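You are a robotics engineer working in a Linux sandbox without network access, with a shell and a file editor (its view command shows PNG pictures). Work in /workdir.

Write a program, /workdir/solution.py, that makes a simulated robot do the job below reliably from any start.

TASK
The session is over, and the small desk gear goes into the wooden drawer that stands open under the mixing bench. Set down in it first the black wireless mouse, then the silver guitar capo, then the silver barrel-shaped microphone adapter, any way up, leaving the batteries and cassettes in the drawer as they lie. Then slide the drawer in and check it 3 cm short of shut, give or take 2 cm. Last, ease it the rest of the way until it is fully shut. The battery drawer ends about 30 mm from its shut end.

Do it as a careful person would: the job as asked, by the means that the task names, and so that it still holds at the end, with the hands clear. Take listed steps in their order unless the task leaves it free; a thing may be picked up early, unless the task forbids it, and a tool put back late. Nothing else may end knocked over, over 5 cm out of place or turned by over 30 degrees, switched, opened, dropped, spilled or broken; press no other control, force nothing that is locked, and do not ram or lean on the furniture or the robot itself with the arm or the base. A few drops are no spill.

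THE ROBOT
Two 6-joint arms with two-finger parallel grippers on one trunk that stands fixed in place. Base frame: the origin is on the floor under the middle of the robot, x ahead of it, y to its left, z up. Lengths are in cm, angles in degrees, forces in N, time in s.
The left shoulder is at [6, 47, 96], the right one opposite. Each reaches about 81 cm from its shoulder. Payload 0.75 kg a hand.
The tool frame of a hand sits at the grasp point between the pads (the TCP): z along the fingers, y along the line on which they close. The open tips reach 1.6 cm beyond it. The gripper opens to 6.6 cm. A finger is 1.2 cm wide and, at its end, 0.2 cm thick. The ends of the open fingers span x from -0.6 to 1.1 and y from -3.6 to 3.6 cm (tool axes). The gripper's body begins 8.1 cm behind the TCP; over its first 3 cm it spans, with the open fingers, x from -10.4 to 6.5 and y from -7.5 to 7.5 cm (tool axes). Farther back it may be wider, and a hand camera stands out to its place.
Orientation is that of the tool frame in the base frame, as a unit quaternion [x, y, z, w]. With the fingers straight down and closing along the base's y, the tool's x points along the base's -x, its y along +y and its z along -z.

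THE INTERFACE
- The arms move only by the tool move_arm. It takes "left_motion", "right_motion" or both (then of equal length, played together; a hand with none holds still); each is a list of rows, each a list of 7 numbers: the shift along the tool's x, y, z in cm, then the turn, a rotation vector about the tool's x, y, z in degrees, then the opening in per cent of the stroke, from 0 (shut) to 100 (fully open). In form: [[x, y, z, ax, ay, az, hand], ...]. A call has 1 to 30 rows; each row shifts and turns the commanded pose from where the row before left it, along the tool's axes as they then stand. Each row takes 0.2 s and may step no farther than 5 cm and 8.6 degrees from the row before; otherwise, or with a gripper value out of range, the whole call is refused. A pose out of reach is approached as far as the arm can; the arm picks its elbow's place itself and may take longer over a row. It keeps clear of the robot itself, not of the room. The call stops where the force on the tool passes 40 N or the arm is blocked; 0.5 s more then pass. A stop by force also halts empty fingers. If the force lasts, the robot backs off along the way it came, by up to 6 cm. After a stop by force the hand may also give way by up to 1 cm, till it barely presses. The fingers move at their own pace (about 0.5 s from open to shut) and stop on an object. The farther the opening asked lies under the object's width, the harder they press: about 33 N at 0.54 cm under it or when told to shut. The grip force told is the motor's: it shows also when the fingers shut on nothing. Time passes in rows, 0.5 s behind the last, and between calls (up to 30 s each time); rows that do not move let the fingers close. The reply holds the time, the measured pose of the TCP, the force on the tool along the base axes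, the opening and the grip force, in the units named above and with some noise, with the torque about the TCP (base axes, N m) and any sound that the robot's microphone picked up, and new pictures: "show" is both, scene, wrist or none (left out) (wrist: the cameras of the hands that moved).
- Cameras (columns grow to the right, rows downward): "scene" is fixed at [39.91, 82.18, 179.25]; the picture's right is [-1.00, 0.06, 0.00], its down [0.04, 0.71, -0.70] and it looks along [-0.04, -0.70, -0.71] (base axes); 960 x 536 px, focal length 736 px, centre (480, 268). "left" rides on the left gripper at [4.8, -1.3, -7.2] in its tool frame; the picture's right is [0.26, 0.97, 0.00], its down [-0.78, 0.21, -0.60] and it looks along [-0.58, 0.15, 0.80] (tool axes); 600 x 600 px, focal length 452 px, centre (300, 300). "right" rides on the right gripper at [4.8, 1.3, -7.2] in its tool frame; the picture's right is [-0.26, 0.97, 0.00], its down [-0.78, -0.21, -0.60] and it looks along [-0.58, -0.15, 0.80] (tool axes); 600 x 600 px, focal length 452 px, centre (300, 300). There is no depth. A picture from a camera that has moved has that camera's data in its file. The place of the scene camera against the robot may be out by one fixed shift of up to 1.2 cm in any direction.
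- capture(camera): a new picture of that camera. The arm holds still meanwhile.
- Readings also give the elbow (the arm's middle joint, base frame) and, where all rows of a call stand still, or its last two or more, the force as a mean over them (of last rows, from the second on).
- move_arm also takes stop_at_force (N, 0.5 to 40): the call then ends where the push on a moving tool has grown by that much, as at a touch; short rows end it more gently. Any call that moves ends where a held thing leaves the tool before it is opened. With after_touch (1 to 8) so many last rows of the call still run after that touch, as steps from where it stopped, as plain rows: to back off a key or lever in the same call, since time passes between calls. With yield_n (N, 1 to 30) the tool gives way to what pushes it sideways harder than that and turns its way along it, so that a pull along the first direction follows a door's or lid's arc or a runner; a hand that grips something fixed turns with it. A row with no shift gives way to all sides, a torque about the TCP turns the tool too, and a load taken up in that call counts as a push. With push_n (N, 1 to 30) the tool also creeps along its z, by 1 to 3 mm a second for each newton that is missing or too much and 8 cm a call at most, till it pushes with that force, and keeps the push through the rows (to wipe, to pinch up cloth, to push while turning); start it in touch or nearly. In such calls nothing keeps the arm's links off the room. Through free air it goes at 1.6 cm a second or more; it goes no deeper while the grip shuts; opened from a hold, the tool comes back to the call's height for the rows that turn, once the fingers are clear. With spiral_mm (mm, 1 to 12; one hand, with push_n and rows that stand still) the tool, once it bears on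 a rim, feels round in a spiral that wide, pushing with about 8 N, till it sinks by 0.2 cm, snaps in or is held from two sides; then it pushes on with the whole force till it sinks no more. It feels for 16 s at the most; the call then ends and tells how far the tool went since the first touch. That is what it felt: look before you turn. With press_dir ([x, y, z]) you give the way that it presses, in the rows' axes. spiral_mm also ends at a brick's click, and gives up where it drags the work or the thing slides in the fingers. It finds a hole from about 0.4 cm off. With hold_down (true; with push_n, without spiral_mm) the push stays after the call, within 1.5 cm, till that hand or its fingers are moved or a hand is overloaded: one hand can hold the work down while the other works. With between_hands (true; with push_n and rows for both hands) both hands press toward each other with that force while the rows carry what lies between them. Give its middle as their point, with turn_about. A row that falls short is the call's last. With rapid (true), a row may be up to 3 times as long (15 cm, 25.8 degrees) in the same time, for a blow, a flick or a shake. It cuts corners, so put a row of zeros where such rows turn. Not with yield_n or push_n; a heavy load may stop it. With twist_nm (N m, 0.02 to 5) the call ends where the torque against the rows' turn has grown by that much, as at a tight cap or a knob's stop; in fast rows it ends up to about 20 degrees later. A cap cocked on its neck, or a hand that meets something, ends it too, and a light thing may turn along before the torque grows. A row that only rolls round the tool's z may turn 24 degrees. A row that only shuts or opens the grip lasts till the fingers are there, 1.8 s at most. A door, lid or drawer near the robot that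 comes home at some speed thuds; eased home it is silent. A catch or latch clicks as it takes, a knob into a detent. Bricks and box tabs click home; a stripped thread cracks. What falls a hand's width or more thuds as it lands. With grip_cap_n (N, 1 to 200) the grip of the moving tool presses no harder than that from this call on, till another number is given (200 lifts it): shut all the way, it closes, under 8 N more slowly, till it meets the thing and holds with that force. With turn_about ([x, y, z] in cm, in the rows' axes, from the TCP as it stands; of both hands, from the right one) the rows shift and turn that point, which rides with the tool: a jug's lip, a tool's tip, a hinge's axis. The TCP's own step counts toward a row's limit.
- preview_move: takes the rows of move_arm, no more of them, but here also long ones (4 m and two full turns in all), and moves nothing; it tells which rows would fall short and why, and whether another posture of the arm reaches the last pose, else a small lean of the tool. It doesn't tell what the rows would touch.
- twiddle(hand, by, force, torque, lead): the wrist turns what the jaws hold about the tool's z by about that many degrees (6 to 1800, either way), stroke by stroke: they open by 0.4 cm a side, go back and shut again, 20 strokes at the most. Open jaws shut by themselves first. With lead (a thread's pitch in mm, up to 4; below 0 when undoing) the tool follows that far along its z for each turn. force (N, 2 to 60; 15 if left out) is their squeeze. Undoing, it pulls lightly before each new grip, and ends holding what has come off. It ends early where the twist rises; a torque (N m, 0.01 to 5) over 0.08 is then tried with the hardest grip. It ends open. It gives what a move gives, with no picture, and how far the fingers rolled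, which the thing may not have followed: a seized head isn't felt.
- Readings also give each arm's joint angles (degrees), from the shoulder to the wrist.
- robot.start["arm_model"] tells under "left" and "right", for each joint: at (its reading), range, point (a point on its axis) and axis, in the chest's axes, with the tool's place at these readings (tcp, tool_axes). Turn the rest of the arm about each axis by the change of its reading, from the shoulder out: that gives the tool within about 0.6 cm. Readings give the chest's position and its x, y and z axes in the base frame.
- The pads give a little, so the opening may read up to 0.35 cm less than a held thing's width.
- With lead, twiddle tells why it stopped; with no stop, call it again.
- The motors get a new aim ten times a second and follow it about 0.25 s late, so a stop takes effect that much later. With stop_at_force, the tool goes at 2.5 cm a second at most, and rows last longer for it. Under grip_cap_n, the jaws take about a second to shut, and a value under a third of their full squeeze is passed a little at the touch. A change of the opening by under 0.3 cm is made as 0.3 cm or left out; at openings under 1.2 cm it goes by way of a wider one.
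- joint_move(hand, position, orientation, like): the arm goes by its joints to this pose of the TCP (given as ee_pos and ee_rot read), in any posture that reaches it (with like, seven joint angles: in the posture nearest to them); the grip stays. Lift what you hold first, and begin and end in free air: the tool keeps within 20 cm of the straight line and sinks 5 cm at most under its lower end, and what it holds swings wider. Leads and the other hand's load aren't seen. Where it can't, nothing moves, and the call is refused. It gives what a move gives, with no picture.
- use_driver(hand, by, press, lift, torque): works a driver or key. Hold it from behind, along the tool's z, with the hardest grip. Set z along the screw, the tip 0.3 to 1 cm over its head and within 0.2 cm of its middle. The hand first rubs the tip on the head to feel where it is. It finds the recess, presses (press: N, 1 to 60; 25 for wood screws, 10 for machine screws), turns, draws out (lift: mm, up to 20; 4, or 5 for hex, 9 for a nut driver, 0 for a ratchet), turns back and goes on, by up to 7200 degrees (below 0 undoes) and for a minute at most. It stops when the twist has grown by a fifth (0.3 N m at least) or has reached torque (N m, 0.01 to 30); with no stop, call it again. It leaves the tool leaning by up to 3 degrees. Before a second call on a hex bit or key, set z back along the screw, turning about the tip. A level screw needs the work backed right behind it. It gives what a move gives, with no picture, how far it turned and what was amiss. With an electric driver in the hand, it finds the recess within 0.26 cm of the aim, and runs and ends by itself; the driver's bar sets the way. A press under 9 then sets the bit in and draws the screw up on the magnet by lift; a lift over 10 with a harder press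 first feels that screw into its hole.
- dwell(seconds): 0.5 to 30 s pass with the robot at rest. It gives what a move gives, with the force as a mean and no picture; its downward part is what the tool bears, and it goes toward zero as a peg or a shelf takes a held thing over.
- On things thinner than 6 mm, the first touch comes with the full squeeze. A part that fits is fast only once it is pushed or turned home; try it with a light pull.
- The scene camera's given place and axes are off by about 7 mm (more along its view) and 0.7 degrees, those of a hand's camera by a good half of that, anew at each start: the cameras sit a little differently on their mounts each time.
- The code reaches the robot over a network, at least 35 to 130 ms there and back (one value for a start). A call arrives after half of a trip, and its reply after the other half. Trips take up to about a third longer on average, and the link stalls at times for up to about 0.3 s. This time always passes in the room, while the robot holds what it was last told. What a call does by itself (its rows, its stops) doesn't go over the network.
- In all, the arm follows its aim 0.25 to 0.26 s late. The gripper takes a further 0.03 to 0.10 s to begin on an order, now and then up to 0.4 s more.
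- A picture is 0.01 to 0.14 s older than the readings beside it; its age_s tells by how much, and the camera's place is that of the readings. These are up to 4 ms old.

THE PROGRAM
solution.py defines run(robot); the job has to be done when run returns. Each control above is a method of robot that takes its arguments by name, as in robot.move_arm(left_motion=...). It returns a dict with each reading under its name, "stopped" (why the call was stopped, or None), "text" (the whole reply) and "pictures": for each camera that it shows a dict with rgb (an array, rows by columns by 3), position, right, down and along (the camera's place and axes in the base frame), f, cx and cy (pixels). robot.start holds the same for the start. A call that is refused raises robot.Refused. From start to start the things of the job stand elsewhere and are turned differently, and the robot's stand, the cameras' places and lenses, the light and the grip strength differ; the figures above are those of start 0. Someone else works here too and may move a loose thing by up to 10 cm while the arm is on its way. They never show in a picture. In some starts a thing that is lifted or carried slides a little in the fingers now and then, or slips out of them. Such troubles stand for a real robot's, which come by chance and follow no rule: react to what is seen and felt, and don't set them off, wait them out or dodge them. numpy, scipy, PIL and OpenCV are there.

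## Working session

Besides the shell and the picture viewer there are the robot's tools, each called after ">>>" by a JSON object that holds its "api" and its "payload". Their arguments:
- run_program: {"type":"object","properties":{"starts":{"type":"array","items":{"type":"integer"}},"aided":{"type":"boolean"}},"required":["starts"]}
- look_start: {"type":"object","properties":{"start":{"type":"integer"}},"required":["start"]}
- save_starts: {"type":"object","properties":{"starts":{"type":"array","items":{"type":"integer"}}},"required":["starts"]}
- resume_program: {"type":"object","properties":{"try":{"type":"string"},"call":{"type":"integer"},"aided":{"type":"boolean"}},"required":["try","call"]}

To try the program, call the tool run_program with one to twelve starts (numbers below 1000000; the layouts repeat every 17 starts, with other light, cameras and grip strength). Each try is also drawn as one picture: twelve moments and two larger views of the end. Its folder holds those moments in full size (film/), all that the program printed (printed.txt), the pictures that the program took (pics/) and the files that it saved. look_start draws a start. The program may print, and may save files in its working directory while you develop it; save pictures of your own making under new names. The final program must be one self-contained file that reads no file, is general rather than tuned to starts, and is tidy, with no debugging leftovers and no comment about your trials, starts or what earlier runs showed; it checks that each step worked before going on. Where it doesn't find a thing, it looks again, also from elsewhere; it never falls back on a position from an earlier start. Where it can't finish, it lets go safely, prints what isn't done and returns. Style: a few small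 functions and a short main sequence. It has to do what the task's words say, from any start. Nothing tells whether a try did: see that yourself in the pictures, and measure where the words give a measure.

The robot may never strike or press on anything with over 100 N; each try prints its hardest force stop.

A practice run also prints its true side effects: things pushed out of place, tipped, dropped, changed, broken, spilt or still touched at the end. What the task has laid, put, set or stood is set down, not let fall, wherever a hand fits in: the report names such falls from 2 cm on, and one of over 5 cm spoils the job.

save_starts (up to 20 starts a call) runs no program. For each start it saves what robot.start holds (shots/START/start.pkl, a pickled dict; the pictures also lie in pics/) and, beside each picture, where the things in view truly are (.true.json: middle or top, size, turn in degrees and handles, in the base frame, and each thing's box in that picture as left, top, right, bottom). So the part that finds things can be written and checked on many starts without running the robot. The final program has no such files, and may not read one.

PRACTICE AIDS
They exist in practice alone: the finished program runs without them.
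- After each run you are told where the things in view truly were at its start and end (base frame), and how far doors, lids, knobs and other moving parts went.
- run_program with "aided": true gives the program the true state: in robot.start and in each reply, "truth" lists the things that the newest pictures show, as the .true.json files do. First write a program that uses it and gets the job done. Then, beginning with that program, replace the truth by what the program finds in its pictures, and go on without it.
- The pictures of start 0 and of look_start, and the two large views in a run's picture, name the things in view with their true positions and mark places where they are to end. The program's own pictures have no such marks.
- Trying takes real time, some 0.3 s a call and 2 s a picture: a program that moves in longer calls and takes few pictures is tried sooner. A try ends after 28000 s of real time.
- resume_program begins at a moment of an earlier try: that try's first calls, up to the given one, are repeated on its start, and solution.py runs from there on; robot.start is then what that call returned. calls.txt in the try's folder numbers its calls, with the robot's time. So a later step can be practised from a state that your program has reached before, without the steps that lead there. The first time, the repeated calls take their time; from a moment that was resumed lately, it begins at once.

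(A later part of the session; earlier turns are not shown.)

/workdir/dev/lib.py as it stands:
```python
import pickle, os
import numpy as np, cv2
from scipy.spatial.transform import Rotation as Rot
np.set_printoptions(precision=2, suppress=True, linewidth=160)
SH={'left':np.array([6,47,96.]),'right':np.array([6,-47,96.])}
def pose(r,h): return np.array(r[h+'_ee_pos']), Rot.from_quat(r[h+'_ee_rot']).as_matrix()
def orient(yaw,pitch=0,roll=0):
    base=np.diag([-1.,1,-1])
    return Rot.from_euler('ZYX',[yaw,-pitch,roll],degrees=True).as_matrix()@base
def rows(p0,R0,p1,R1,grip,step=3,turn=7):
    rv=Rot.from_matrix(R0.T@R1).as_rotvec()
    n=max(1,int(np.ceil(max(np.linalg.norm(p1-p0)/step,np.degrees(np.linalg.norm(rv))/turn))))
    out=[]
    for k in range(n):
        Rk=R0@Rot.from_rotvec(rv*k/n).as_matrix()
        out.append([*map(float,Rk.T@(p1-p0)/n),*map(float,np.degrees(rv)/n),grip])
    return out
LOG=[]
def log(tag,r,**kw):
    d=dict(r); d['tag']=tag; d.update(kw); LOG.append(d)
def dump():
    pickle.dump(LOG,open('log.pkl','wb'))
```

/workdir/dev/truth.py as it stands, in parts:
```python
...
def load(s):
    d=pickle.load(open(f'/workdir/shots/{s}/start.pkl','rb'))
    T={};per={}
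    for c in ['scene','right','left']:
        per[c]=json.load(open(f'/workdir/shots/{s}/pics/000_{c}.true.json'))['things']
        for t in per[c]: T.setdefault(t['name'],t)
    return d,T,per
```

```bash
cd /workdir; ls runs/002_start0 runs/002_start0/*/ | head -80; cut -c1-260 runs/002_start0/printed.txt | head -80; cat runs/002_start0/calls.txt | cut -c1-150 | head
```

```text
runs/002_start0:
calls.txt
film
film.png
log.pkl
pics
printed.txt
solution.py

runs/002_start0/film/:
00_0s.png
01_6s.png
02_6s.png
03_12s.png
04_19s.png
05_25s.png
06_25s.png
07_31s.png
08_37s.png
09_37s.png
10_37s.png
11_37s.png

runs/002_start0/pics/:
000_left.json
000_left.png
000_right.json
000_right.png
000_scene.json
000_scene.png
004_right.json
004_right.png
005_right.json
005_right.png
007_right.json
007_right.png
008_right.json
008_right.png
009_right.json
009_right.png
010_right.json
010_right.png
012_right.json
012_right.png
013_right.json
013_right.png
014_right.json
014_right.png
016_right.json
016_right.png
017_right.json
017_right.png
018_right.json
018_right.png
019_right.json
019_right.png
021_right.json
021_right.png
022_right.json
022_right.png
023_right.json
023_right.png
025_right.json
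025_right.png
026_right.json
026_right.png
027_right.json
027_right.png
030_scene.json
030_scene.png
['Refused', 'start']
zero [32.26, -14.6, 102.13] [1.2, 0.6, 0.5]
zero [32.26, -14.61, 102.13] [0.2, 1.6, 0.1]
zero [32.26, -14.61, 102.12] [0.2, 1.2, -0.1]
t: 2.9
left_ee_pos: [35.38, 68.31, 101.48]
left_ee_rot: [-0.001, 1.0, -0.011, -0.014]
left_wrist_force: [0.8, 1.0, 1.3]
left_mean force: [1.24, 0.3, 1.21]
left_moment: [-0.01, 0.19, -0.02]
left_width: 6.59
left_grip_force: 0.0
left_joint angles: [-36.0, 2.6, 0.0, 95.6, 0.0, 83.8, -35.9]
left_elbow: [11.91, 51.29, 125.7]
right_ee_pos: [32.26, -14.61, 102.12]
right_ee_rot: [0.0, 1.0, -0.004, -0.004]
right_wrist_force: [0.2, 1.2, -0.1]
right_mean force: [0.35, 1.21, -0.06]
right_moment: [0.03, -0.12, 0.01]
right_width: 6.59
right_grip_force: 0.0
right_joint angles: [50.9, 11.9, 0.0, 82.0, 0.1, 86.8, 50.9]
right_elbow: [13.62, -37.68, 124.09]
right joints allow a turn about the tool's z of: [120.0, -220.0]
chest position: [-0.01, 0.0, 96.01]
chest axes: [[1.0, 0.0, 0.0], [0.0, 1.0, 0.0], [0.0, 0.0, 1.0]]
[ 32. -10. 105.] 0 0 0 err [-0.13 -0.26  0.21] [ 0.11 -0.23  0.23] F [-9.8, -15.2, -9.0] [54.9, 18.1, 0.0, 67.0, -0.2, 94.6, 54.7] None 4.3
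[ 38. -10. 105.] 0 0 0 err [-0.05 -0.13  0.33] [ 0.   -0.46  0.23] F [-15.8, -16.8, -9.8] [49.2, 27.7, 0.0, 51.7, -0.2, 100.4, 48.9] None 5.7
[ 32. -10. 105.] 0 0 0 err [ 0.4  -0.2  -0.94] [-1.26  0.57 -0.23] F [13.8, 17.1, 6.4] [54.4, 19.9, 0.0, 66.5, -0.1, 94.9, 54.5] None 7.1
[ 32. -10. 112.] 0 0 0 err [ 0.14 -0.19  0.44] [ 0.23 -0.34 -0.23] F [-12.4, -19.1, -14.8] [54.7, 22.8, 0.0, 45.5, -0.1, 111.3, 54.8] None 8.6
[ 32.  -4. 105.] 0 0 0 err [-0.07 -0.16  0.13] [-0.23 -0.11 -0.11] F [-11.1, -20.2, -9.3] [58.9, 31.9, 0.0, 45.1, -0.1, 103.2, 58.9] None 10.4
[ 32. -10. 105.] 0 0 0 err [ 0.08  0.45 -1.12] [-1.15  0.57 -0.11] F [12.5, 19.2, 6.3] [55.2, 20.7, 0.0, 65.7, -0.1, 95.0, 55.2] None 11.8
[ 32. -10. 105.] 30 0 0 err [ 0.1   0.4  -1.08] [-1.23  0.62 -0.2 ] F [7.8, 10.7, 0.1] [55.2, 20.6, 0.0, 65.8, -0.2, 95.0, 25.3] None 13.8
[ 32. -10. 105.] -30 0 0 err [ 0.12  0.28 -0.98] [-1.27  0.58  0.45] F [7.1, 11.3, 1.4] [55.1, 20.4, 0.0, 65.9, -0.2, 95.1, 84.6] None 16.6
[ 32. -10. 105.] 0 0 0 err [ 0.11  0.27 -0.96] [-1.15  0.57  0.  ] F [10.8, 16.2, 4.2] [55.0, 20.4, 0.0, 65.9, -0.1, 95.1, 55.0] None 18.6
[ 42.  -8. 100.] 0 -20 0 err [-1.82 -0.29  1.14] [ 0.11 -3.9  -0.02] F [-10.6, -8.8, -3.1] [44.2, 52.8, 0.0, 15.9, 13.4, 122.3, 50.3] None 20.1
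[ 50. -12. 100.] 0 -10 0 err [-8.28  2.7   0.94] [0.24 4.48 0.09] F [-7.1, -5.0, -1.0] [42.7, 53.6, 0.0, 14.4, 11.7, 122.2, 48.0] None 20.9
[ 45. -10.  95.] 45 0 0 err [-8.38  2.27 -0.08] [-1.35  5.64 -0.29] F [16.9, 19.4, 2.1] [50.7, 33.5, 0.0, 62.1, 3.5, 89.1, 5.8] None 23.3
[ 30. -15.  92.] 45 10 0 err [-8.56  2.45  1.7 ] [-1.3   4.5   0.16] F [7.1, 13.4, -0.1] [65.8, 4.0, 0.0, 109.5, 0.1, 60.3, 20.9] None 25.5
[ 55. -14.  95.] 38 20 0 err [-8.77  2.36  0.73] [0.04 4.32 0.11] F [-14.4, -10.8, -3.8] [40.6, 25.6, 0.0, 75.2, 2.0, 62.5, 2.3] None 28.2
[ 60. -14.  92.] 38 35 0 err [-8.84  2.66  0.76] [0.39 4.32 0.18] F [0.2, 0.9, 5.2] [37.3, 26.8, 0.0, 83.5, 4.6, 38.0, -2.7] None 29.8
[ 55. -14.  95.] 38 20 0 err [-8.55  2.28 -0.12] [-0.54  5.   -0.08] F [-7.9, -6.9, -5.0] [40.4, 26.8, 0.0, 74.7, 2.1, 62.8, 2.2] None 31.4
[ 40. -10. 105.] 0 0 20 err [-7.5   2.42  0.12] [-1.68  5.26 -0.12] F [3.8, 3.7, -4.9] [49.6, 15.0, 0.0, 74.0, 15.8, 80.4, 49.3] None 33.8
[ 40. -10. 105.] 0 0 -20 err [-7.75  2.3   1.76] [ 6.54  4.22 -0.51] F [-13.4, -21.7, -12.1] [57.8, 41.2, 0.0, 26.3, -4.5, 126.1, 55.2] None 35.7
[ 32. -10. 105.] 0 0 0 err [-7.57  2.46  1.28] [ 4.93  4.59 -0.34] F [11.5, 17.4, 6.8] [62.1, 13.6, 0.0, 71.9, 6.4, 92.3, 62.8] None 37.3
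t: 37.3
left_ee_pos: [35.38, 68.31, 101.46]
left_ee_rot: [-0.001, 1.0, -0.01, -0.013]
left_wrist_force: [-0.6, 0.7, 1.0]
left_mean force: [0.34, -0.09, -0.23]
left_moment: [0.02, 0.01, 0.04]
left_width: 6.59
left_grip_force: 0.1
left_joint angles: [-36.0, 2.6, 0.0, 95.7, 0.1, 83.7, -35.9]
left_elbow: [11.91, 51.29, 125.7]
right_ee_pos: [24.43, -7.54, 106.28]
right_ee_rot: [0.003, 0.998, 0.043, -0.04]
right_wrist_force: [11.5, 17.4, 6.8]
right_mean force: [9.18, 15.71, 6.4]
right_moment: [-0.39, 0.11, 0.07]
right_width: 6.59
right_grip_force: 0.1
right_joint angles: [62.1, 13.6, 0.0, 71.9, 6.4, 92.3, 62.8]
right_elbow: [12.0, -35.69, 123.81]
right joints allow a turn about the tool's z of: [110.0, -230.0]
chest position: [-0.01, 0.0, 96.01]
chest axes: [[1.0, 0.0, 0.0], [0.0, 1.0, 0.0], [0.0, 0.0, 1.0]]
{'stopped': None, 'text': 'right hand would fall short: row 1 (row 1: the arm is stretched; short by 31.9 cm and 0.0 degrees; no clear posture reaches the last pose from here)', 'right hand would fall short': 'row 1 (row 1: the arm is stretched; short by 31.9 
taken
1 1.0 s move_arm
2 2.0 s move_arm
3 2.9 s move_arm
4 4.3 s move_arm
5 5.7 s move_arm
6 7.1 s move_arm
7 8.6 s move_arm
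8 10.4 s move_arm
9 11.8 s move_arm
10 13.8 s move_arm
```

View /workdir/runs/002_start0/film.png

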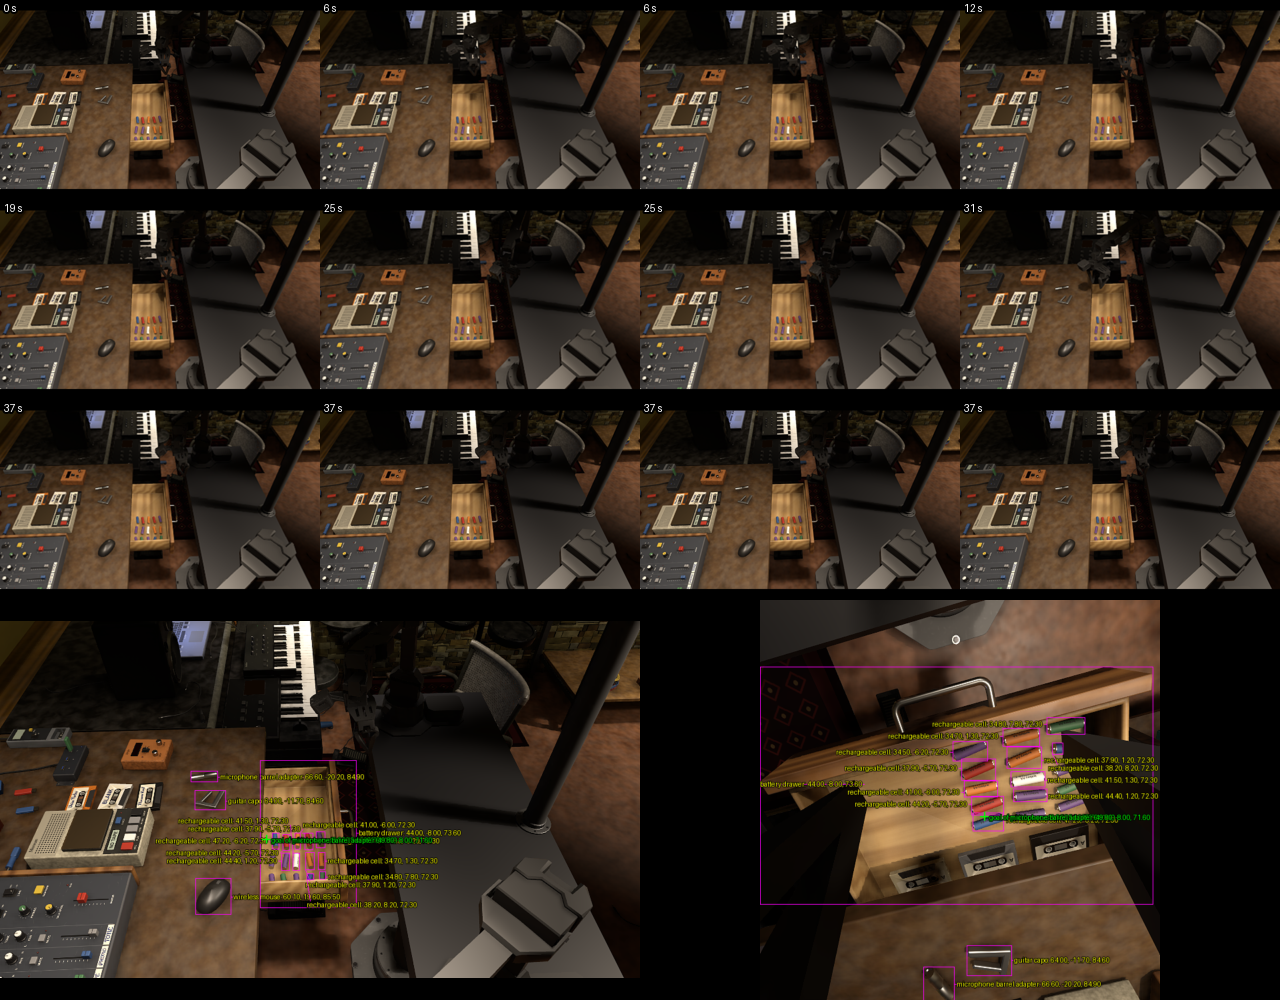

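```bash
cd /workdir; cat > dev/pnp.py <<'E'
import sys; sys.path.insert(0,'/workdir/dev')
from lib import *
from scipy.optimize import least_squares
def camR(p): return np.array([p['right'],p['down'],p['along']]).T
def proj(P,c,R,p):
    q=(P-c)@R; return q[...,:2]/q[...,2:]*p['f']+[p['cx'],p['cy']]
def surf(t):
    s=np.array(t['size']); th=np.linspace(0,2*np.pi,24)
    if 'cell' in t['name'] or 'adapter' in t['name']:
        L=np.array([[x*s[0]/2,np.cos(a)*s[1]/2,np.sin(a)*s[1]/2] for x in(-1,1) for a in th])
    else: return None
    return L@Rot.from_euler('z',t['yaw'],degrees=True).as_matrix().T+t['centre']
def true_cam(p,things,fix=False):
    S=[(surf(t),np.array(t['box'],float)) for t in things if 'box' in t and 'size' in t and t['name'] in('rechargeable cell','microphone barrel adapter')]
    if len(S)<3: return None
    R0=camR(p); c0=np.array(p['position'])
    def res(x):
        R=Rot.from_rotvec(np.radians(x[3:])).as_matrix()@R0; o=[]
        for P,b in S:
            u=proj(P,c0+x[:3],R,p); o.append(np.r_[u.min(0),u.max(0)]-b-[0,0,1,1])
        return np.r_[np.concatenate(o),x[:3]*0.3]
    x=least_squares(res,np.zeros(6),loss='soft_l1').x
    s=least_squares(res,x,loss='cauchy',f_scale=1.0)
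    return s.x,np.median(abs(s.fun)),len(S)
if __name__=='__main__':
    L=pickle.load(open(sys.argv[1],'rb'))
    print(L[1]['truth'][:3])
    for r in L:
        for c,p in r['pictures'].items():
            if c=='left': continue
            print(c,p.keys() if r is L[0] else '', [k for k in r if 'truth' in k])
        break
E
python3 dev/pnp.py runs/002_start0/log.pkl; cat runs/002_start0/pics/004_right.json; cat > dev/pnp0.py <<'E'
from pnp import *; from truth import *
for s in range(17):
    d,T,per=load(s)
    for c in('scene','right','left'):
        o=true_cam(d['pictures'][c],per[c])
        if o: print(s,c,o[0],round(o[1],2),o[2], d[c+'_joint angles'] if c!='scene' else '')
E
python3 dev/pnp0.py
```

```text
[{'name': 'wireless mouse', 'centre': [60.1, 19.6, 85.5], 'size': [5.2, 8.0, 3.0], 'yaw': 148.0, 'tilt': 0, 'foot_top_z': [84.0, 87.0]}, {'name': 'battery drawer tray', 'top': [49.8, -8.0, 71.6], 'size': [40.0, 36.0], 'yaw': -90.0}, {'name': 'guitar capo', 'centre': [64.0, -11.7, 84.6], 'size': [6.7, 6.0, 1.2], 'yaw': 72.0, 'tilt': 0, 'foot_top_z': [84.0, 85.2]}]
scene dict_keys(['position', 'right', 'down', 'along', 'f', 'cx', 'cy', 'age_s', 'rgb']) ['truth']
right dict_keys(['position', 'right', 'down', 'along', 'f', 'cx', 'cy', 'age_s', 'rgb']) ['truth']
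{"position": [27.04, -8.96, 112.37], "right": [0.2519, 0.9677, 0.0048], "down": [0.7726, -0.2041, 0.6011], "along": [0.5828, -0.1477, -0.7991], "f": 452.3, "cx": 300.0, "cy": 300.0, "age_s": 0.092}0 scene [-0.16  0.48 -1.36 -0.18  0.3   0.39] 0.39 12 
0 right [-0.27 -0.18 -0.4   1.74  2.59  0.64] 0.42 11 [50.9, 11.9, 0.0, 82.0, 0.0, 86.8, 50.9]
1 scene [ 0.25 -1.29 -1.52 -0.43  0.31 -0.8 ] 0.46 11 
1 right [ 0.72  0.35  0.9   2.03  2.05 -2.49] 0.55 9 [54.2, 27.8, 0.0, 58.0, 0.0, 94.9, 54.1]
2 scene [ 0.87 -0.5  -1.98  0.63  0.52  0.37] 0.41 12 
2 right [ 1.13 -0.18  0.58 -0.03  1.21  1.38] 0.29 4 [61.5, 24.1, 0.0, 57.4, 0.0, 99.2, 61.4]
2 left [ 0.43  0.59  0.28 -2.39  1.47  3.29] 0.48 11 [39.4, 2.3, 0.0, 88.5, 0.0, 89.9, 39.2]
3 scene [-0.53 -0.74 -2.34 -0.78 -0.7   0.04] 0.45 11 
3 right [ 0.14  1.1  -0.08 -2.89 -5.3   4.33] 0.56 8 [59.8, 10.0, 0.0, 75.2, 0.1, 95.4, 59.7]
3 left [ 0.64  3.02 -0.46 -1.09  0.19 -1.31] 0.38 11 [50.1, 8.4, 0.0, 69.5, 0.0, 102.7, 50.0]
4 scene [ 1.47  0.09 -2.01 -0.35  0.24 -1.06] 0.5 10 
4 right [-0.07 -0.26  0.88  5.68  4.69 -4.53] 0.36 10 [37.5, -6.1, 0.0, 91.2, -0.1, 95.4, 37.4]
5 scene [-0.45 -2.06 -2.09  0.07 -0.63  0.71] 0.49 11 
5 right [ 0.08  0.57  0.22  0.9  -1.92 -1.66] 0.56 9 [52.4, 19.4, 0.0, 65.8, 0.0, 95.5, 52.3]
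6 scene [-0.11 -0.8  -0.46  0.17 -0.21  0.05] 0.57 5 
6 right [ 1.72 -5.74 -0.32  6.76  3.16  3.22] 0.26 3 [50.0, 5.5, 0.0, 82.9, 0.0, 92.3, 49.9]
8 scene [-0.05  1.16 -0.89  0.14  0.18  0.66] 0.48 11 
8 right [ 7.32 -0.92  2.88  0.28 13.15  2.31] 0.8 5 [51.1, 12.5, 0.0, 81.1, 0.0, 87.1, 51.0]
8 left [-0.2   1.1  -0.22  0.04  0.17  0.66] 0.33 10 [50.2, 8.9, 0.0, 68.5, 0.0, 103.3, 50.1]
9 scene [ 0.12  2.6  -2.68 -0.11  0.74  0.87] 0.42 11 
9 left [ 0.25  0.45  1.8  -2.08  2.9  -0.56] 0.54 11 [17.6, -27.9, 0.0, 114.1, 0.1, 94.2, 17.6]
10 scene [ 1.25  0.14 -1.99  0.51  0.48  0.15] 0.4 10 
10 right [ 0.72  0.24  0.83  1.25  1.12 -3.8 ] 0.36 4 [42.0, 12.9, 0.0, 80.6, 0.1, 87.2, 41.8]
11 scene [-1.86  0.47 -1.58 -0.73 -0.83  0.08] 0.47 12 
11 right [-0.11 -4.15 -0.94  6.81  1.59  2.48] 1.24 6 [53.5, 24.3, 0.0, 63.5, -0.1, 92.9, 53.3]
11 left [ 0.69  1.38 -0.38 -0.04  1.91 -2.42] 0.41 10 [41.7, 12.0, 0.0, 81.8, 0.0, 86.8, 41.7]
12 scene [-0.33  2.89  0.22 -0.16  0.72 -0.54] 0.45 12 
12 right [-0.57 -0.16  0.33  2.58  2.07 -0.76] 0.29 10 [49.6, 3.1, 0.0, 82.2, 0.0, 95.3, 49.5]
13 scene [ 1.1   1.35 -0.48 -0.72  2.16 -0.73] 0.29 4 
13 right [ 0.93  0.12  0.92  0.11  1.79 -0.63] 0.31 4 [49.5, 1.6, 0.0, 82.3, 0.0, 96.6, 49.4]
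14 scene [ 1.3   0.42 -0.59  0.58  0.17 -1.08] 0.34 11 
14 right [ 0.45 -0.42  0.61  0.24  2.02  0.65] 0.61 9 [60.6, 17.5, 0.0, 65.4, 0.0, 97.8, 60.5]
15 scene [-2.53 -2.9  -1.19  0.77 -0.85  1.35] 0.42 11 
15 right [ 1.57 -4.4  -0.69  1.95  3.3   2.82] 0.87 8 [40.4, 6.6, 0.0, 83.9, 0.0, 90.2, 40.2]
16 scene [-1.29  1.02 -0.52 -0.78 -1.15 -1.08] 0.36 4 
16 right [-2.02 -0.4  -0.03  3.6  -0.98 -2.01] 0.23 3 [16.3, -1.2, 0.0, 92.1, -0.2, 89.5, 16.0]
```

```bash
cd /workdir; cat >> dev/lib.py <<'E'
UP,FORE,HAND,BEND=30.594,30.0,19.97,11.31
SG={'left':np.array([-1,1,1,-1,1,-1]),'right':np.ones(6)}
LIM=np.array([[-175,175],[-104,70],[BEND,178],[-175,175],[-105,126],[-175,175]])
def Rx(a): return Rot.from_euler('x',a,degrees=True).as_matrix()
def Ry(a): return Rot.from_euler('y',a,degrees=True).as_matrix()
def Rz(a): return Rot.from_euler('z',a,degrees=True).as_matrix()
def joints(r,h): return np.delete(r[h+'_joint angles'],2)*SG[h]
def fk(h,q,full=False):
    A=Rz(q[0]); e=SH[h]+A@Ry(q[1]+BEND)[:,2]*UP
    F=A@Ry(q[1]+q[2]); w=e+F[:,2]*FORE
    W=F@Rz(q[3])@Ry(q[4]); R=W@Rz(q[5]); p=w+R[:,2]*HAND
    if full: return p,R,[SH[h],SH[h],e,w,w,w],[A[:,2],A[:,1],A[:,1],F[:,2],W[:,1],R[:,2]]
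    return p,R
def ik(h,p,R):
    d=p-R[:,2]*HAND-SH[h]; L=np.linalg.norm(d)
    if L>UP+FORE-1e-3: return None
    yaw=np.degrees(np.arctan2(d[1],d[0])); lean=np.degrees(np.arccos(d[2]/L))
    a=np.degrees(np.arccos((L*L+UP*UP-FORE*FORE)/(2*L*UP))); b=np.degrees(np.arccos((L*L-UP*UP-FORE*FORE)/(2*UP*FORE)))
    q1=lean-a-BEND; q2=b+BEND
    e=Rot.from_matrix((Rz(yaw)@Ry(q1+q2)).T@R).as_euler('ZYZ',degrees=True)
    return np.array([yaw,q1,q2,*e])
def margin(q): return -99 if q is None else np.min(np.r_[q-LIM[:,0],LIM[:,1]-q])
def goto(robot,r,h,p,R,grip=100,tol=0.25,n=4,show=None,**kw):
    for k in range(n):
        pm,Rm=pose(r,h)
        if k and np.linalg.norm(p-pm)<tol: break
        rw=rows(pm,Rm,p,R,grip,**kw)
        for i in range(0,len(rw),28): r=robot.move_arm(**{h+'_motion':rw[i:i+28]+[[0]*6+[grip]]})
    return r
E
python3 - <<'E'
import sys; sys.path.insert(0,'/workdir/dev')
from lib import *
L=pickle.load(open('/workdir/runs/002_start0/log.pkl','rb'))
for r in L[::3]:
    for h in('left','right'):
        q=joints(r,h); p,R=fk(h,q); pm,Rm=pose(r,h)
        print(h,p-pm,np.degrees(Rot.from_matrix(R@Rm.T).as_rotvec()),ik(h,pm,Rm)-q)
for r in L[:20:4]:
    p,R=pose(r,'right'); c=r['pictures']['right']
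    print(R.T@(c['position']-p),(R.T@np.array([c['right'],c['down'],c['along']]).T).T.ravel())
E
```

```text
left [ 0.04  0.04 -0.03] [-0.03  0.01 -0.01] [-0.02 -0.13  0.1   0.01 -0.   -0.03]
right [ 0.06 -0.   -0.02] [-0.08  0.1  -0.  ] [ 0.08 -0.15  0.17 -0.02 -0.15  0.08]
left [ 0.03  0.06 -0.01] [-0.03  0.13 -0.02] [-0.02 -0.19  0.21 -0.05 -0.15 -0.02]
right [0.02 0.05 0.03] [0.15 0.1  0.12] [ 0.06 -0.07  0.16 -0.16 -0.03  0.17]
left [0.05 0.03 0.  ] [-0.11  0.07 -0.  ] [-0.02 -0.18  0.23  0.05 -0.16 -0.02]
right [ 0.01  0.03 -0.02] [-0.06  0.15  0.11] [ 0.03 -0.18  0.24 -0.08 -0.19  0.13]
left [ 0.01  0.   -0.05] [-0.17  0.15 -0.  ] [-0.02 -0.18  0.13  0.05 -0.16 -0.02]
right [ 0.03  0.01 -0.04] [-0.06  0.15 -0.01] [ 0.07 -0.16  0.16 -0.09 -0.14  0.05]
left [ 0.04  0.02 -0.05] [-0.11  0.07 -0.  ] [-0.02 -0.18  0.13  0.05 -0.06 -0.02]
right [-0.03  0.03 -0.01] [-0.08  0.04 -0.01] [-0.06 -0.08  0.12  0.02 -0.12 -0.07]
left [ 0.04  0.02 -0.05] [-0.11  0.07 -0.  ] [-0.02 -0.18  0.13  0.05 -0.06 -0.02]
right [ 0.   -0.02 -0.05] [-0.09 -0.01 -0.09] [-0.03 -0.04 -0.02  0.2   0.02 -0.22]
left [ 0.04  0.02 -0.05] [-0.11  0.07 -0.  ] [-0.02 -0.18  0.13  0.05 -0.06 -0.02]
right [ 0.01  0.03 -0.02] [-0.05 -0.01  0.15] [-0.03 -0.21  0.33  0.09 -0.15  0.17]
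[ 4.8   1.28 -7.19] [-0.26  0.97  0.   -0.78 -0.21 -0.6  -0.58 -0.15  0.8 ]
[ 4.81  1.29 -7.2 ] [-0.26  0.97 -0.   -0.78 -0.21 -0.6  -0.58 -0.15  0.8 ]
[ 4.8   1.31 -7.19] [-0.26  0.97 -0.   -0.78 -0.21 -0.6  -0.58 -0.15  0.8 ]
[ 4.8   1.31 -7.18] [-0.26  0.97  0.   -0.77 -0.21 -0.6  -0.58 -0.15  0.8 ]
[ 4.8   1.27 -7.21] [-0.26  0.97 -0.   -0.78 -0.21 -0.6  -0.58 -0.15  0.8 ]
```

```bash
cd /workdir; cat > dev/exp2.py <<'E'
def run(robot):
    r=robot.start; log('start',r)
    T={t['name']:t for t in r['truth']}
    top=np.array(T['battery drawer tray']['top'])
    rng=np.random.default_rng(1)
    for h,o in(('right','left'),('left','right')):
        s=1 if o=='left' else -1
        r=goto(robot,r,o,np.array([30,s*62,106.]),orient(0),n=1)
        n=0
        while n<26:
            p=np.array([rng.uniform(25,66),top[1]+rng.uniform(-25,35),rng.uniform(92,112)])
            rad=np.degrees(np.arctan2(*(p-SH[h])[1::-1]))
            R=orient(rad+rng.uniform(-60,60),rng.uniform(-10,40),rng.uniform(-20,20))
            q=ik(h,p,R)
            if margin(q)<10 or abs(q[3])>70 or q[4]<10: continue
            al=R@[-0.58,0,0.8]; hit=p+al*(80-p[2]-7)/al[2]
            if al[2]>-0.35 or not(38<hit[0]<95 and -22<hit[1]-top[1]<45): continue
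            if p[0]>58 and p[2]<96: continue
            pm,Rm=pose(r,h); rv=Rot.from_matrix(Rm.T@R).as_rotvec()
            if min(margin(ik(h,pm+(p-pm)*t,Rm@Rot.from_rotvec(rv*t).as_matrix())) for t in np.linspace(0,1,12))<3: continue
            r=goto(robot,r,h,p,R,n=1)
            r=robot.capture(camera=h); log('cal',r,hand=h); n+=1
            print(h,p,pose(r,h)[0]-p,joints(r,h),r[h+'_wrist_force'],r['stopped'])
    r=goto(robot,r,'left',np.array([38,14,100.]),orient(0),n=2)
    r=goto(robot,r,'right',np.array([25,-16,105.]),orient(65,45),n=2)
    for yaw,g in((-25,100),(-25,0),(-115,100),(-115,0),(65,100)):
        r=goto(robot,r,'left',np.array([38,14,100.]),orient(yaw),g,n=1)
        r=robot.move_arm(left_motion=[[0]*6+[g]]*3,show='both'); r2=robot.capture(camera='right'); log('hand',r2); log('own',r)
    dump()
E
cat dev/lib.py dev/exp2.py > solution.py
```

```text
(no output)
```

>>> {"api": "run_program", "payload": {"starts": [4,3], "aided": true}}

```text
start 4: the program crashed; ended at 3 s after 3 calls; force stops 0; side effects: none; picture: runs/003_start4/film.png
truly, at the start (base frame, cm): wireless mouse middle [62.3, 7.5, 85.5], turned 76.0 degrees; battery drawer tray top [49.8, -18.0, 71.6], turned -90.0 degrees; guitar capo middle [63.7, -18.0, 84.6], turned 125.0 degrees; microphone barrel adapter middle [59.3, -35.9, 84.9], turned -52.0 degrees; battery drawer middle [44.0, -18.0, 73.6], slid to 22.0 (shut 0.0, open 30.0); rechargeable cell middle [34.5, -16.2, 72.3], turned -81.0 degrees; rechargeable cell middle [37.8, -15.7, 72.3], turned -81.0 degrees; adapter drawer middle [66.1, 72.0, 73.6], slid to 0.0 (shut 0.0, open 30.0); rechargeable cell middle [41.0, -16.0, 72.3], turned -93.0 degrees; rechargeable cell middle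 [44.2, -15.7, 72.3], turned -83.0 degrees; rechargeable cell middle [34.7, -8.7, 72.3], turned -90.0 degrees; rechargeable cell middle [47.2, -16.2, 72.3], turned -85.0 degrees; rechargeable cell middle [37.9, -8.8, 72.3], turned -81.0 degrees; rechargeable cell middle [41.5, -8.7, 72.3], turned -94.0 degrees; rechargeable cell middle [44.4, -8.8, 72.3], turned -99.0 degrees; rechargeable cell middle [78.5, 72.5, 84.7], turned -98.0 degrees
truly, at the end (base frame, cm): wireless mouse middle [62.3, 7.5, 85.5], turned 76.0 degrees; battery drawer tray top [49.8, -18.0, 71.6], turned -90.0 degrees; guitar capo middle [63.7, -18.0, 84.6], turned 125.0 degrees; microphone barrel adapter middle [59.3, -35.9, 84.9], turned -52.0 degrees; battery drawer middle [44.0, -18.0, 73.6], slid to 22.0 (shut 0.0, open 30.0); rechargeable cell middle [34.5, -16.2, 72.3], turned -81.0 degrees; rechargeable cell middle [37.8, -15.7, 72.3], turned -81.0 degrees; rechargeable cell middle [41.0, -16.0, 72.3], turned -93.0 degrees; rechargeable cell middle [44.2, -15.7, 72.3], turned -83.0 degrees; rechargeable cell middle [47.2, -16.2, 72.3], turned -85.0 degrees; rechargeable cell middle [34.7, -8.7, 72.3], turned -90.0 degrees; rechargeable cell middle [37.9, -8.8, 72.3], turned -81.0 degrees; rechargeable cell middle [41.5, -8.7, 72.3], turned -94.0 degrees; rechargeable cell middle [44.4, -8.8, 72.3], turned -99.0 degrees; cassette middle [55.9, -30.1, 72.1], turned -88.0 degrees; rechargeable cell middle [47.9, -9.3, 72.3], turned -97.0 degrees
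truly, parts that move: battery drawer slides from 0 (shut) to 300 (open) mm: 220 at the start, 220 to 220 on the way, 220 at the end; adapter drawer slides from 0 (shut) to 300 (open) mm: 0 at the start, 0 to 0 on the way, 0 at the end
Traceback (most recent call last):
  File "solution.py", line 74, in run
    print(h,p,pose(r,h)[0]-p,joints(r,h),r[h+'_wrist_force'],r['stopped'])
              ~~~~^^^^^
  File "solution.py", line 6, in pose
    def pose(r,h): return np.array(r[h+'_ee_pos']), Rot.from_quat(r[h+'_ee_rot']).as_matrix()
                                   ~^^^^^^^^^^^^^
KeyError: 'right_ee_pos'

start 3: the program crashed; ended at 6 s after 3 calls; force stops 0; side effects: none; picture: runs/003_start3/film.png
truly, at the start (base frame, cm): wireless mouse middle [60.1, 26.8, 85.5], turned 100.0 degrees; battery drawer tray top [49.8, 2.0, 71.6], turned -90.0 degrees; guitar capo middle [66.3, -7.6, 84.6], turned -168.0 degrees; microphone barrel adapter middle [52.9, -0.4, 84.9], turned -159.0 degrees; battery drawer middle [44.0, 2.0, 73.6], slid to 22.0 (shut 0.0, open 30.0); rechargeable cell middle [34.5, 3.8, 72.3], turned -81.0 degrees; rechargeable cell middle [34.8, 17.8, 72.3], turned -94.0 degrees; rechargeable cell middle [37.9, 4.3, 72.3], turned -81.0 degrees; rechargeable cell middle [38.2, 18.2, 72.3], turned -101.0 degrees; rechargeable cell middle [34.7, 11.3, 72.3], turned -90.0 degrees; rechargeable cell middle [37.9, 11.2, 72.3], turned -81.0 degrees; rechargeable cell middle [41.4, 18.0, 72.3], turned -85.0 degrees; rechargeable cell middle [41.0, 4.0, 72.3], turned -93.0 degrees; rechargeable cell middle [41.5, 11.3, 72.3], turned -94.0 degrees; rechargeable cell middle [44.7, 17.9, 72.3], turned -81.0 degrees; rechargeable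 cell middle [44.4, 11.2, 72.3], turned -99.0 degrees
truly, at the end (base frame, cm): wireless mouse middle [60.1, 26.8, 85.5], turned 100.0 degrees; battery drawer tray top [49.8, 2.0, 71.6], turned -90.0 degrees; guitar capo middle [66.3, -7.6, 84.6], turned -168.0 degrees; microphone barrel adapter middle [52.9, -0.4, 84.9], turned -159.0 degrees; battery drawer middle [44.0, 2.0, 73.6], slid to 22.0 (shut 0.0, open 30.0); rechargeable cell middle [34.5, 3.8, 72.3], turned -81.0 degrees; rechargeable cell middle [37.9, 4.3, 72.3], turned -81.0 degrees; rechargeable cell middle [41.0, 4.0, 72.3], turned -93.0 degrees; rechargeable cell middle [44.2, 4.3, 72.3], turned -83.0 degrees; rechargeable cell middle [47.2, 3.8, 72.3], turned -85.0 degrees; rechargeable cell middle [34.7, 11.3, 72.3], turned -90.0 degrees; rechargeable cell middle [37.9, 11.2, 72.3], turned -81.0 degrees; rechargeable cell middle [41.5, 11.3, 72.3], turned -94.0 degrees; rechargeable cell middle [44.4, 11.2, 72.3], turned -99.0 degrees; rechargeable cell middle [47.9, 10.7, 72.3], turned -97.0 degrees; cassette middle [55.9, -10.0, 72.1], turned -88.0 degrees
truly, parts that move: battery drawer slides from 0 (shut) to 300 (open) mm: 220 at the start, 220 to 220 on the way, 220 at the end
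Traceback (most recent call last):
  File "solution.py", line 74, in run
    print(h,p,pose(r,h)[0]-p,joints(r,h),r[h+'_wrist_force'],r['stopped'])
              ~~~~^^^^^
  File "solution.py", line 6, in pose
    def pose(r,h): return np.array(r[h+'_ee_pos']), Rot.from_quat(r[h+'_ee_rot']).as_matrix()
                                   ~^^^^^^^^^^^^^
KeyError: 'right_ee_pos'
```

```bash
cd /workdir; sed -i "s/r=robot.capture(camera=h); log/r={**r,**robot.capture(camera=h)}; log/; s/r2=robot.capture(camera='right')/r2={**r,**robot.capture(camera='right')}/" dev/exp2.py; cat dev/lib.py dev/exp2.py > solution.py
```

```text
(no output)
```

>>> {"api": "run_program", "payload": {"starts": [4,3], "aided": true}}

```text
start 4: the program ran to its end; ended at 159 s after 125 calls; force stops 0; side effects: none; picture: runs/004_start4/film.png
truly, at the start (base frame, cm): wireless mouse middle [62.3, 7.5, 85.5], turned 76.0 degrees; battery drawer tray top [49.8, -18.0, 71.6], turned -90.0 degrees; guitar capo middle [63.7, -18.0, 84.6], turned 125.0 degrees; microphone barrel adapter middle [59.3, -35.9, 84.9], turned -52.0 degrees; battery drawer middle [44.0, -18.0, 73.6], slid to 22.0 (shut 0.0, open 30.0); rechargeable cell middle [34.5, -16.2, 72.3], turned -81.0 degrees; rechargeable cell middle [37.8, -15.7, 72.3], turned -81.0 degrees; adapter drawer middle [66.1, 72.0, 73.6], slid to 0.0 (shut 0.0, open 30.0); rechargeable cell middle [41.0, -16.0, 72.3], turned -93.0 degrees; rechargeable cell middle [44.2, -15.7, 72.3], turned -83.0 degrees; rechargeable cell middle [34.7, -8.7, 72.3], turned -90.0 degrees; rechargeable cell middle [47.2, -16.2, 72.3], turned -85.0 degrees; rechargeable cell middle [37.9, -8.8, 72.3], turned -81.0 degrees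; rechargeable cell middle [41.5, -8.7, 72.3], turned -94.0 degrees; rechargeable cell middle [44.4, -8.8, 72.3], turned -99.0 degrees; rechargeable cell middle [78.5, 72.5, 84.7], turned -98.0 degrees
truly, at the end (base frame, cm): wireless mouse middle [62.3, 7.5, 85.5], turned 76.0 degrees; battery drawer tray top [49.8, -18.0, 71.6], turned -90.0 degrees; guitar capo middle [63.7, -18.0, 84.6], turned 125.0 degrees; microphone barrel adapter middle [59.3, -35.9, 84.9], turned -52.0 degrees; battery drawer middle [44.0, -18.0, 73.6], slid to 22.0 (shut 0.0, open 30.0); rechargeable cell middle [34.8, -2.3, 72.3], turned -94.0 degrees; rechargeable cell middle [44.7, -2.1, 72.3], turned -81.0 degrees; rechargeable cell middle [47.8, -2.2, 72.3], turned -82.0 degrees; rechargeable cell middle [34.5, -16.2, 72.3], turned -81.0 degrees; rechargeable cell middle [34.7, -8.7, 72.3], turned -90.0 degrees; rechargeable cell middle [37.9, -8.8, 72.3], turned -81.0 degrees; rechargeable cell middle [37.8, -15.7, 72.3], turned -81.0 degrees; rechargeable cell middle [41.5, -8.7, 72.3], turned -94.0 degrees; rechargeable cell middle [44.4, -8.8, 72.3], turned -99.0 degrees; rechargeable cell middle [41.0, -16.0, 72.3], turned -93.0 degrees; rechargeable cell middle [47.9, -9.3, 72.3], turned -97.0 degrees
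truly, parts that move: battery drawer slides from 0 (shut) to 300 (open) mm: 220 at the start, 220 to 220 on the way, 220 at the end; adapter drawer slides from 0 (shut) to 300 (open) mm: 0 at the start, 0 to 0 on the way, 0 at the end; loop foot button slides from 0 (shut) to 4 (open) mm: -0 at the start, -0 to -0 on the way, -0 at the end; loop clear button slides from 0 (shut) to 4 (open) mm: -0 at the start, -0 to -0 on the way, -0 at the end; looper power switch turns from -7 (shut) to 7 (open) degrees: -7 at the start, -7 to -7 on the way, -7 at the end; recorder stop button slides from 0 (shut) to 3 (open) mm: -0 at the start, -0 to -0 on the way, -0 at the end; recorder fast forward button slides from 0 (shut) to 3 (open) mm: -0 at the start, -0 to -0 on the way, -0 at the end; arranger keyboard pitch bend lever turns from 0 (shut) to 42 (open) degrees: -0 at the start, -0 to -0 on the way, -0 at the end
-8.9] [-1.7, 1.6, -10.1] None
left [42.89  5.42 96.69] [-0.44  0.05  1.82] [-51.6  21.3  79.8  10.4  51.3 -46.7] [-11.4, 13.9, -1.8] None
left [37.92  0.17 92.71] [ 0.61 -0.05  0.21] [-60.6  42.1  52.3  15.8  79.   48.8] [-5.0, 8.0, 0.3] None
left [35.84 14.96 99.94] [ 0.12 -0.37 -0.99] [-47.7   8.4  93.9   1.1  64.5  33.8] [11.5, -14.4, 2.5] None
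left [26.59  3.09 96.8 ] [-0.02  0.84  0.97] [-70.9  10.1  97.5  20.3  50.6   0.3] [-4.6, 14.7, -2.4] None
left [25.45 -4.65 96.63] [ 0.03 -0.51  0.18] [-67.9  38.9  49.2  -4.5  85.5 -52.5] [-11.4, 26.6, -8.4] None
left [40.87  9.86 98.68] [-0.08 -0.05 -1.35] [-43.3  23.2  75.5  -9.8  70.2  10.6] [16.8, -16.0, 2.6] None
left [41.24 11.07 92.31] [ 0.07 -0.26  0.97] [-35.5  22.   90.  -32.7  55.9  53.6] [8.8, -5.6, 2.0] None
left [34.59 11.24 97.59] [-0.04  0.2  -0.96] [-50.8  14.3  89.8  -1.   66.2 -56.5] [-2.5, 5.1, -7.9] None
left [44.92 14.64 94.88] [ 0.02 -0.4   1.77] [-45.1  17.1  88.8  16.   53.1 -20.5] [1.5, -3.4, 7.0] None
left [46.88  8.86 93.44] [-0.07  0.22 -0.61] [-38.9  46.   44.3 -11.2  90.2 -14.5] [-24.8, 19.0, -6.9] None
left [31.03  5.13 96.42] [ 0.32 -0.18 -1.34] [-63.3  27.9  71.7  11.1  80.4  -3.9] [11.6, -21.3, 2.2] None
left [ 41.45   6.42 100.1 ] [-0.46  0.17  1.5 ] [-54.5  38.9  40.8  14.7  99.3  13. ] [-11.0, 14.9, -5.1] None
left [ 49.9    9.76 102.32] [ 0.41 -0.15 -1.8 ] [-36.   27.7  65.6 -14.   61.2  -1.2] [20.8, -15.7, 4.6] None
left [36.56 14.58 95.99] [ 0.26 -0.17  0.28] [-48.1  21.2  79.7   3.4  82.1   9.7] [13.6, -14.7, 0.7] None
left [43.38  6.74 94.59] [-0.42  0.14  1.2 ] [-53.4  45.6  40.3  16.8  97.5 -49.6] [-17.9, 26.5, -7.1] None
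left [42.85 15.81 94.96] [ 0.11 -0.14 -1.23] [-37.8  27.   75.4  -6.2  77.2 -12.4] [18.0, -15.0, 1.5] None
left [ 37.2    6.51 103.6 ] [-0.03  0.28 -0.57] [-49.3  20.1  69.7  -7.8  76.1  24.2] [-1.8, 1.6, -8.8] None
left [34.7   5.6  94.18] [-0.05 -0.24  2.37] [-47.   20.4  84.4 -25.   62.1  21.8] [2.9, -4.2, 6.8] None
left [38.5  13.38 98.59] [-0.28  0.06 -0.52] [-45.7  22.4  74.2  -1.1  84.1 -33.4] [-15.3, 14.2, -5.2] None
left [ 26.66   5.89 102.53] [ 0.46 -0.11 -1.46] [-61.9  22.1  68.9  -2.4  90.4 -49.3] [-2.0, 6.1, -9.0] None
left [28.37 -7.85 92.93] [-0.23  0.06  1.73] [-74.5  39.1  56.2  20.8  69.7 -12.8] [-5.0, 19.1, -1.4] None
left [ 42.72   3.55 100.09] [-0.19 -0.47  0.01] [-55.5  39.4  43.7  15.3  86.6  38. ] [-13.6, 18.7, -7.8] None
left [ 54.03  15.44 101.97] [0.18 0.04 0.34] [-28.9  48.   22.7 -12.6 100.7  56.4] [-3.1, 1.2, 1.7] None

start 3: the program ran to its end; ended at 165 s after 125 calls; force stops 0; side effects: none; picture: runs/004_start3/film.png
truly, at the start (base frame, cm): wireless mouse middle [60.1, 26.8, 85.5], turned 100.0 degrees; battery drawer tray top [49.8, 2.0, 71.6], turned -90.0 degrees; guitar capo middle [66.3, -7.6, 84.6], turned -168.0 degrees; microphone barrel adapter middle [52.9, -0.4, 84.9], turned -159.0 degrees; battery drawer middle [44.0, 2.0, 73.6], slid to 22.0 (shut 0.0, open 30.0); rechargeable cell middle [34.5, 3.8, 72.3], turned -81.0 degrees; rechargeable cell middle [34.8, 17.8, 72.3], turned -94.0 degrees; rechargeable cell middle [37.9, 4.3, 72.3], turned -81.0 degrees; rechargeable cell middle [38.2, 18.2, 72.3], turned -101.0 degrees; rechargeable cell middle [34.7, 11.3, 72.3], turned -90.0 degrees; rechargeable cell middle [37.9, 11.2, 72.3], turned -81.0 degrees; rechargeable cell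 middle [41.4, 18.0, 72.3], turned -85.0 degrees; rechargeable cell middle [41.0, 4.0, 72.3], turned -93.0 degrees; rechargeable cell middle [41.5, 11.3, 72.3], turned -94.0 degrees; rechargeable cell middle [44.7, 17.9, 72.3], turned -81.0 degrees; rechargeable cell middle [44.4, 11.2, 72.3], turned -99.0 degrees
truly, at the end (base frame, cm): wireless mouse middle [60.1, 26.8, 85.5], turned 100.0 degrees; battery drawer tray top [49.8, 2.0, 71.6], turned -90.0 degrees; guitar capo middle [66.3, -7.6, 84.6], turned -168.0 degrees; microphone barrel adapter middle [52.9, -0.4, 84.9], turned -159.0 degrees; battery drawer middle [44.0, 2.0, 73.6], slid to 22.0 (shut 0.0, open 30.0); rechargeable cell middle [37.9, 11.2, 72.3], turned -81.0 degrees; rechargeable cell middle [38.2, 18.2, 72.3], turned -101.0 degrees; rechargeable cell middle [41.5, 11.3, 72.3], turned -94.0 degrees; rechargeable cell middle [41.4, 18.0, 72.3], turned -85.0 degrees; rechargeable cell middle [34.8, 17.8, 72.3], turned -94.0 degrees; rechargeable cell middle [34.7, 11.3, 72.3], turned -90.0 degrees; rechargeable cell middle [44.4, 11.2, 72.3], turned -99.0 degrees; rechargeable cell middle [44.7, 17.9, 72.3], turned -81.0 degrees; rechargeable cell middle [47.8, 17.8, 72.3], turned -82.0 degrees; rechargeable cell middle [37.9, 4.3, 72.3], turned -81.0 degrees; rechargeable cell middle [47.9, 10.7, 72.3], turned -97.0 degrees
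truly, parts that move: battery drawer slides from 0 (shut) to 300 (open) mm: 220 at the start, 220 to 220 on the way, 220 at the end; loop foot button slides from 0 (shut) to 4 (open) mm: -0 at the start, -0 to -0 on the way, -0 at the end; loop clear button slides from 0 (shut) to 4 (open) mm: -0 at the start, -0 to -0 on the way, -0 at the end; looper power switch turns from -7 (shut) to 7 (open) degrees: -7 at the start, -7 to -7 on the way, -7 at the end; arranger keyboard pitch bend lever turns from 0 (shut) to 42 (open) degrees: -0 at the start, -0 to -0 on the way, -0 at the end; arranger keyboard octave two c key turns from 0 (shut) to 3 (open) degrees: -0 at the start, -0 to -0 on the way, -0 at the end; arranger keyboard octave two c sharp key turns from 0 (shut) to 3 (open) degrees: -0 at the start, -0 to -0 on the way, -0 at the end; arranger keyboard octave two d key turns from 0 (shut) to 3 (open) degrees: -0 at the start, -0 to -0 on the way, -0 at the end
7, 5.8, -8.4] None
left [34.59 31.24 97.59] [ 0.1   0.03 -0.47] [-28.3  -9.4 118.4  -0.9  61.2 -55.6] [9.4, -4.2, 0.2] None
left [ 31.37   3.48 100.4 ] [-0.09  0.22  0.73] [-65.2  15.   83.   15.7  62.8 -49.3] [-5.4, 14.9, -5.4] None
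left [ 48.68  16.17 100.21] [-0.13 -0.38 -0.04] [-45.5  34.7  53.5  25.   91.3 -40.4] [-16.6, 16.0, -7.3] None
left [ 48.11  21.37 110.88] [ 0.41 -0.24 -1.6 ] [-32.   18.3  60.3   1.7  86.1  29.7] [11.0, -7.9, 3.3] None
left [49.   21.27 98.72] [0.   0.02 1.61] [-29.1  34.7  49.7  -4.6 100.6  61.3] [-21.0, 10.8, -8.1] None
left [ 28.45   4.59 103.11] [0.19 0.13 0.03] [-65.7  34.3  45.9   9.8 109.9  -7.6] [-9.1, 23.1, -10.5] None
left [44.92 34.64 94.88] [-0.29 -0.12 -0.76] [-24.3   2.3 113.8  18.2  46.6 -24.8] [12.7, -6.9, -0.4] None
left [46.88 28.86 93.44] [-0.11  0.11  0.85] [-18.9  18.5  88.4 -11.8  72.  -10.5] [-14.2, 4.2, -2.8] None
left [31.03 25.13 96.42] [ 0.42 -0.11 -0.54] [-47.   -1.5 112.2  11.3  69.1  -7.2] [9.7, -8.3, -1.1] None
left [ 41.45  26.42 100.1 ] [-0.52  0.04  0.55] [-37.7   9.3  89.7  14.9  81.8   6.1] [-11.1, 7.7, -4.8] None
left [ 38.78  15.8  102.34] [0.34 0.26 0.04] [-44.8  19.4  70.7   3.9  90.7 -60.8] [-12.1, 12.2, -6.3] None
left [ 41.89   5.52 107.69] [ 0.02 -0.03 -0.01] [-46.6  35.1  35.6  -7.1  96.4 -54.6] [-18.0, 19.3, -13.0] None
left [ 48.3   31.52 110.26] [ 0.16 -0.38 -1.01] [-20.2  26.2  46.6  -0.8 112.7 -32.6] [-7.7, 1.8, -8.6] None
left [57.65 31.64 93.45] [0.08 0.09 0.95] [-16.7  49.   35.2   0.7 102.9 -19. ] [-28.3, 8.0, -5.5] None
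left [ 37.26   9.37 100.65] [ 0.16  0.17 -1.76] [-47.2  30.3  60.2  -6.9  93.7 -34.1] [0.3, 0.5, -7.4] None
left [ 43.15  12.84 110.16] [-0.23 -0.18 -0.19] [-44.3  27.   44.3   3.4  99.8  22.5] [-0.6, -1.1, -8.6] None
left [33.57  7.59 98.39] [0.2  0.13 0.53] [-60.4  14.3  87.3  15.6  63.5 -26.7] [9.4, -13.4, 2.1] None
left [36.56 34.58 95.99] [ 0.25 -0.33  0.11] [-23.7  -0.1 109.5   2.1  73.1   9.8] [11.0, -4.8, -1.5] None
left [43.38 26.74 94.59] [-0.34  0.45  0.43] [-35.9  17.   90.1  16.9  77.9 -57.2] [-10.6, 10.3, -1.8] None
left [ 50.92  32.84 107.57] [ 0.   -0.43  0.06] [-12.1  23.4  55.4 -14.2 100.3  12.5] [-20.6, 3.7, -10.5] None
left [38.06 10.66 96.37] [-0.    0.27 -0.07] [-49.9  40.2  49.1   3.9 107.2 -49. ] [-15.6, 18.4, -5.5] None
left [42.85 35.81 94.96] [-0.11 -0.16 -0.86] [-13.8   8.4 102.7  -7.   68.6 -10.3] [15.0, -4.6, 0.2] None
left [ 37.2   26.51 103.6 ] [-0.19  0.28 -0.25] [-28.8  -7.  104.7  -8.5  68.1  26.9] [3.0, -0.4, -8.2] None
```

```bash
cd /workdir; cat > dev/v1.py <<'E'
from lib import *
L=pickle.load(open('/workdir/runs/004_start4/log.pkl','rb'))
g=lambda im:(255*(im[:,:,::-1]/255.)**0.5).astype(np.uint8)
H=[g(r['pictures']['right']['rgb']) for r in L if r['tag']=='hand']
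O=[g(r['pictures']['left']['rgb']) for r in L if r['tag']=='own']
cv2.imwrite('/workdir/dev/m1.png',np.vstack([np.hstack(H[:3]),np.hstack([H[3],H[4],O[1]])]))
C=[cv2.resize(r['pictures'][r['hand']]['rgb'][:,:,::-1],None,fx=.4,fy=.4,interpolation=cv2.INTER_AREA) for r in L if r['tag']=='cal']
cv2.imwrite('/workdir/dev/m2.png',np.vstack([np.hstack(C[i:i+7]) for i in (0,7,26,33)]))
E
python3 dev/v1.py
```

```text
(no output)
```

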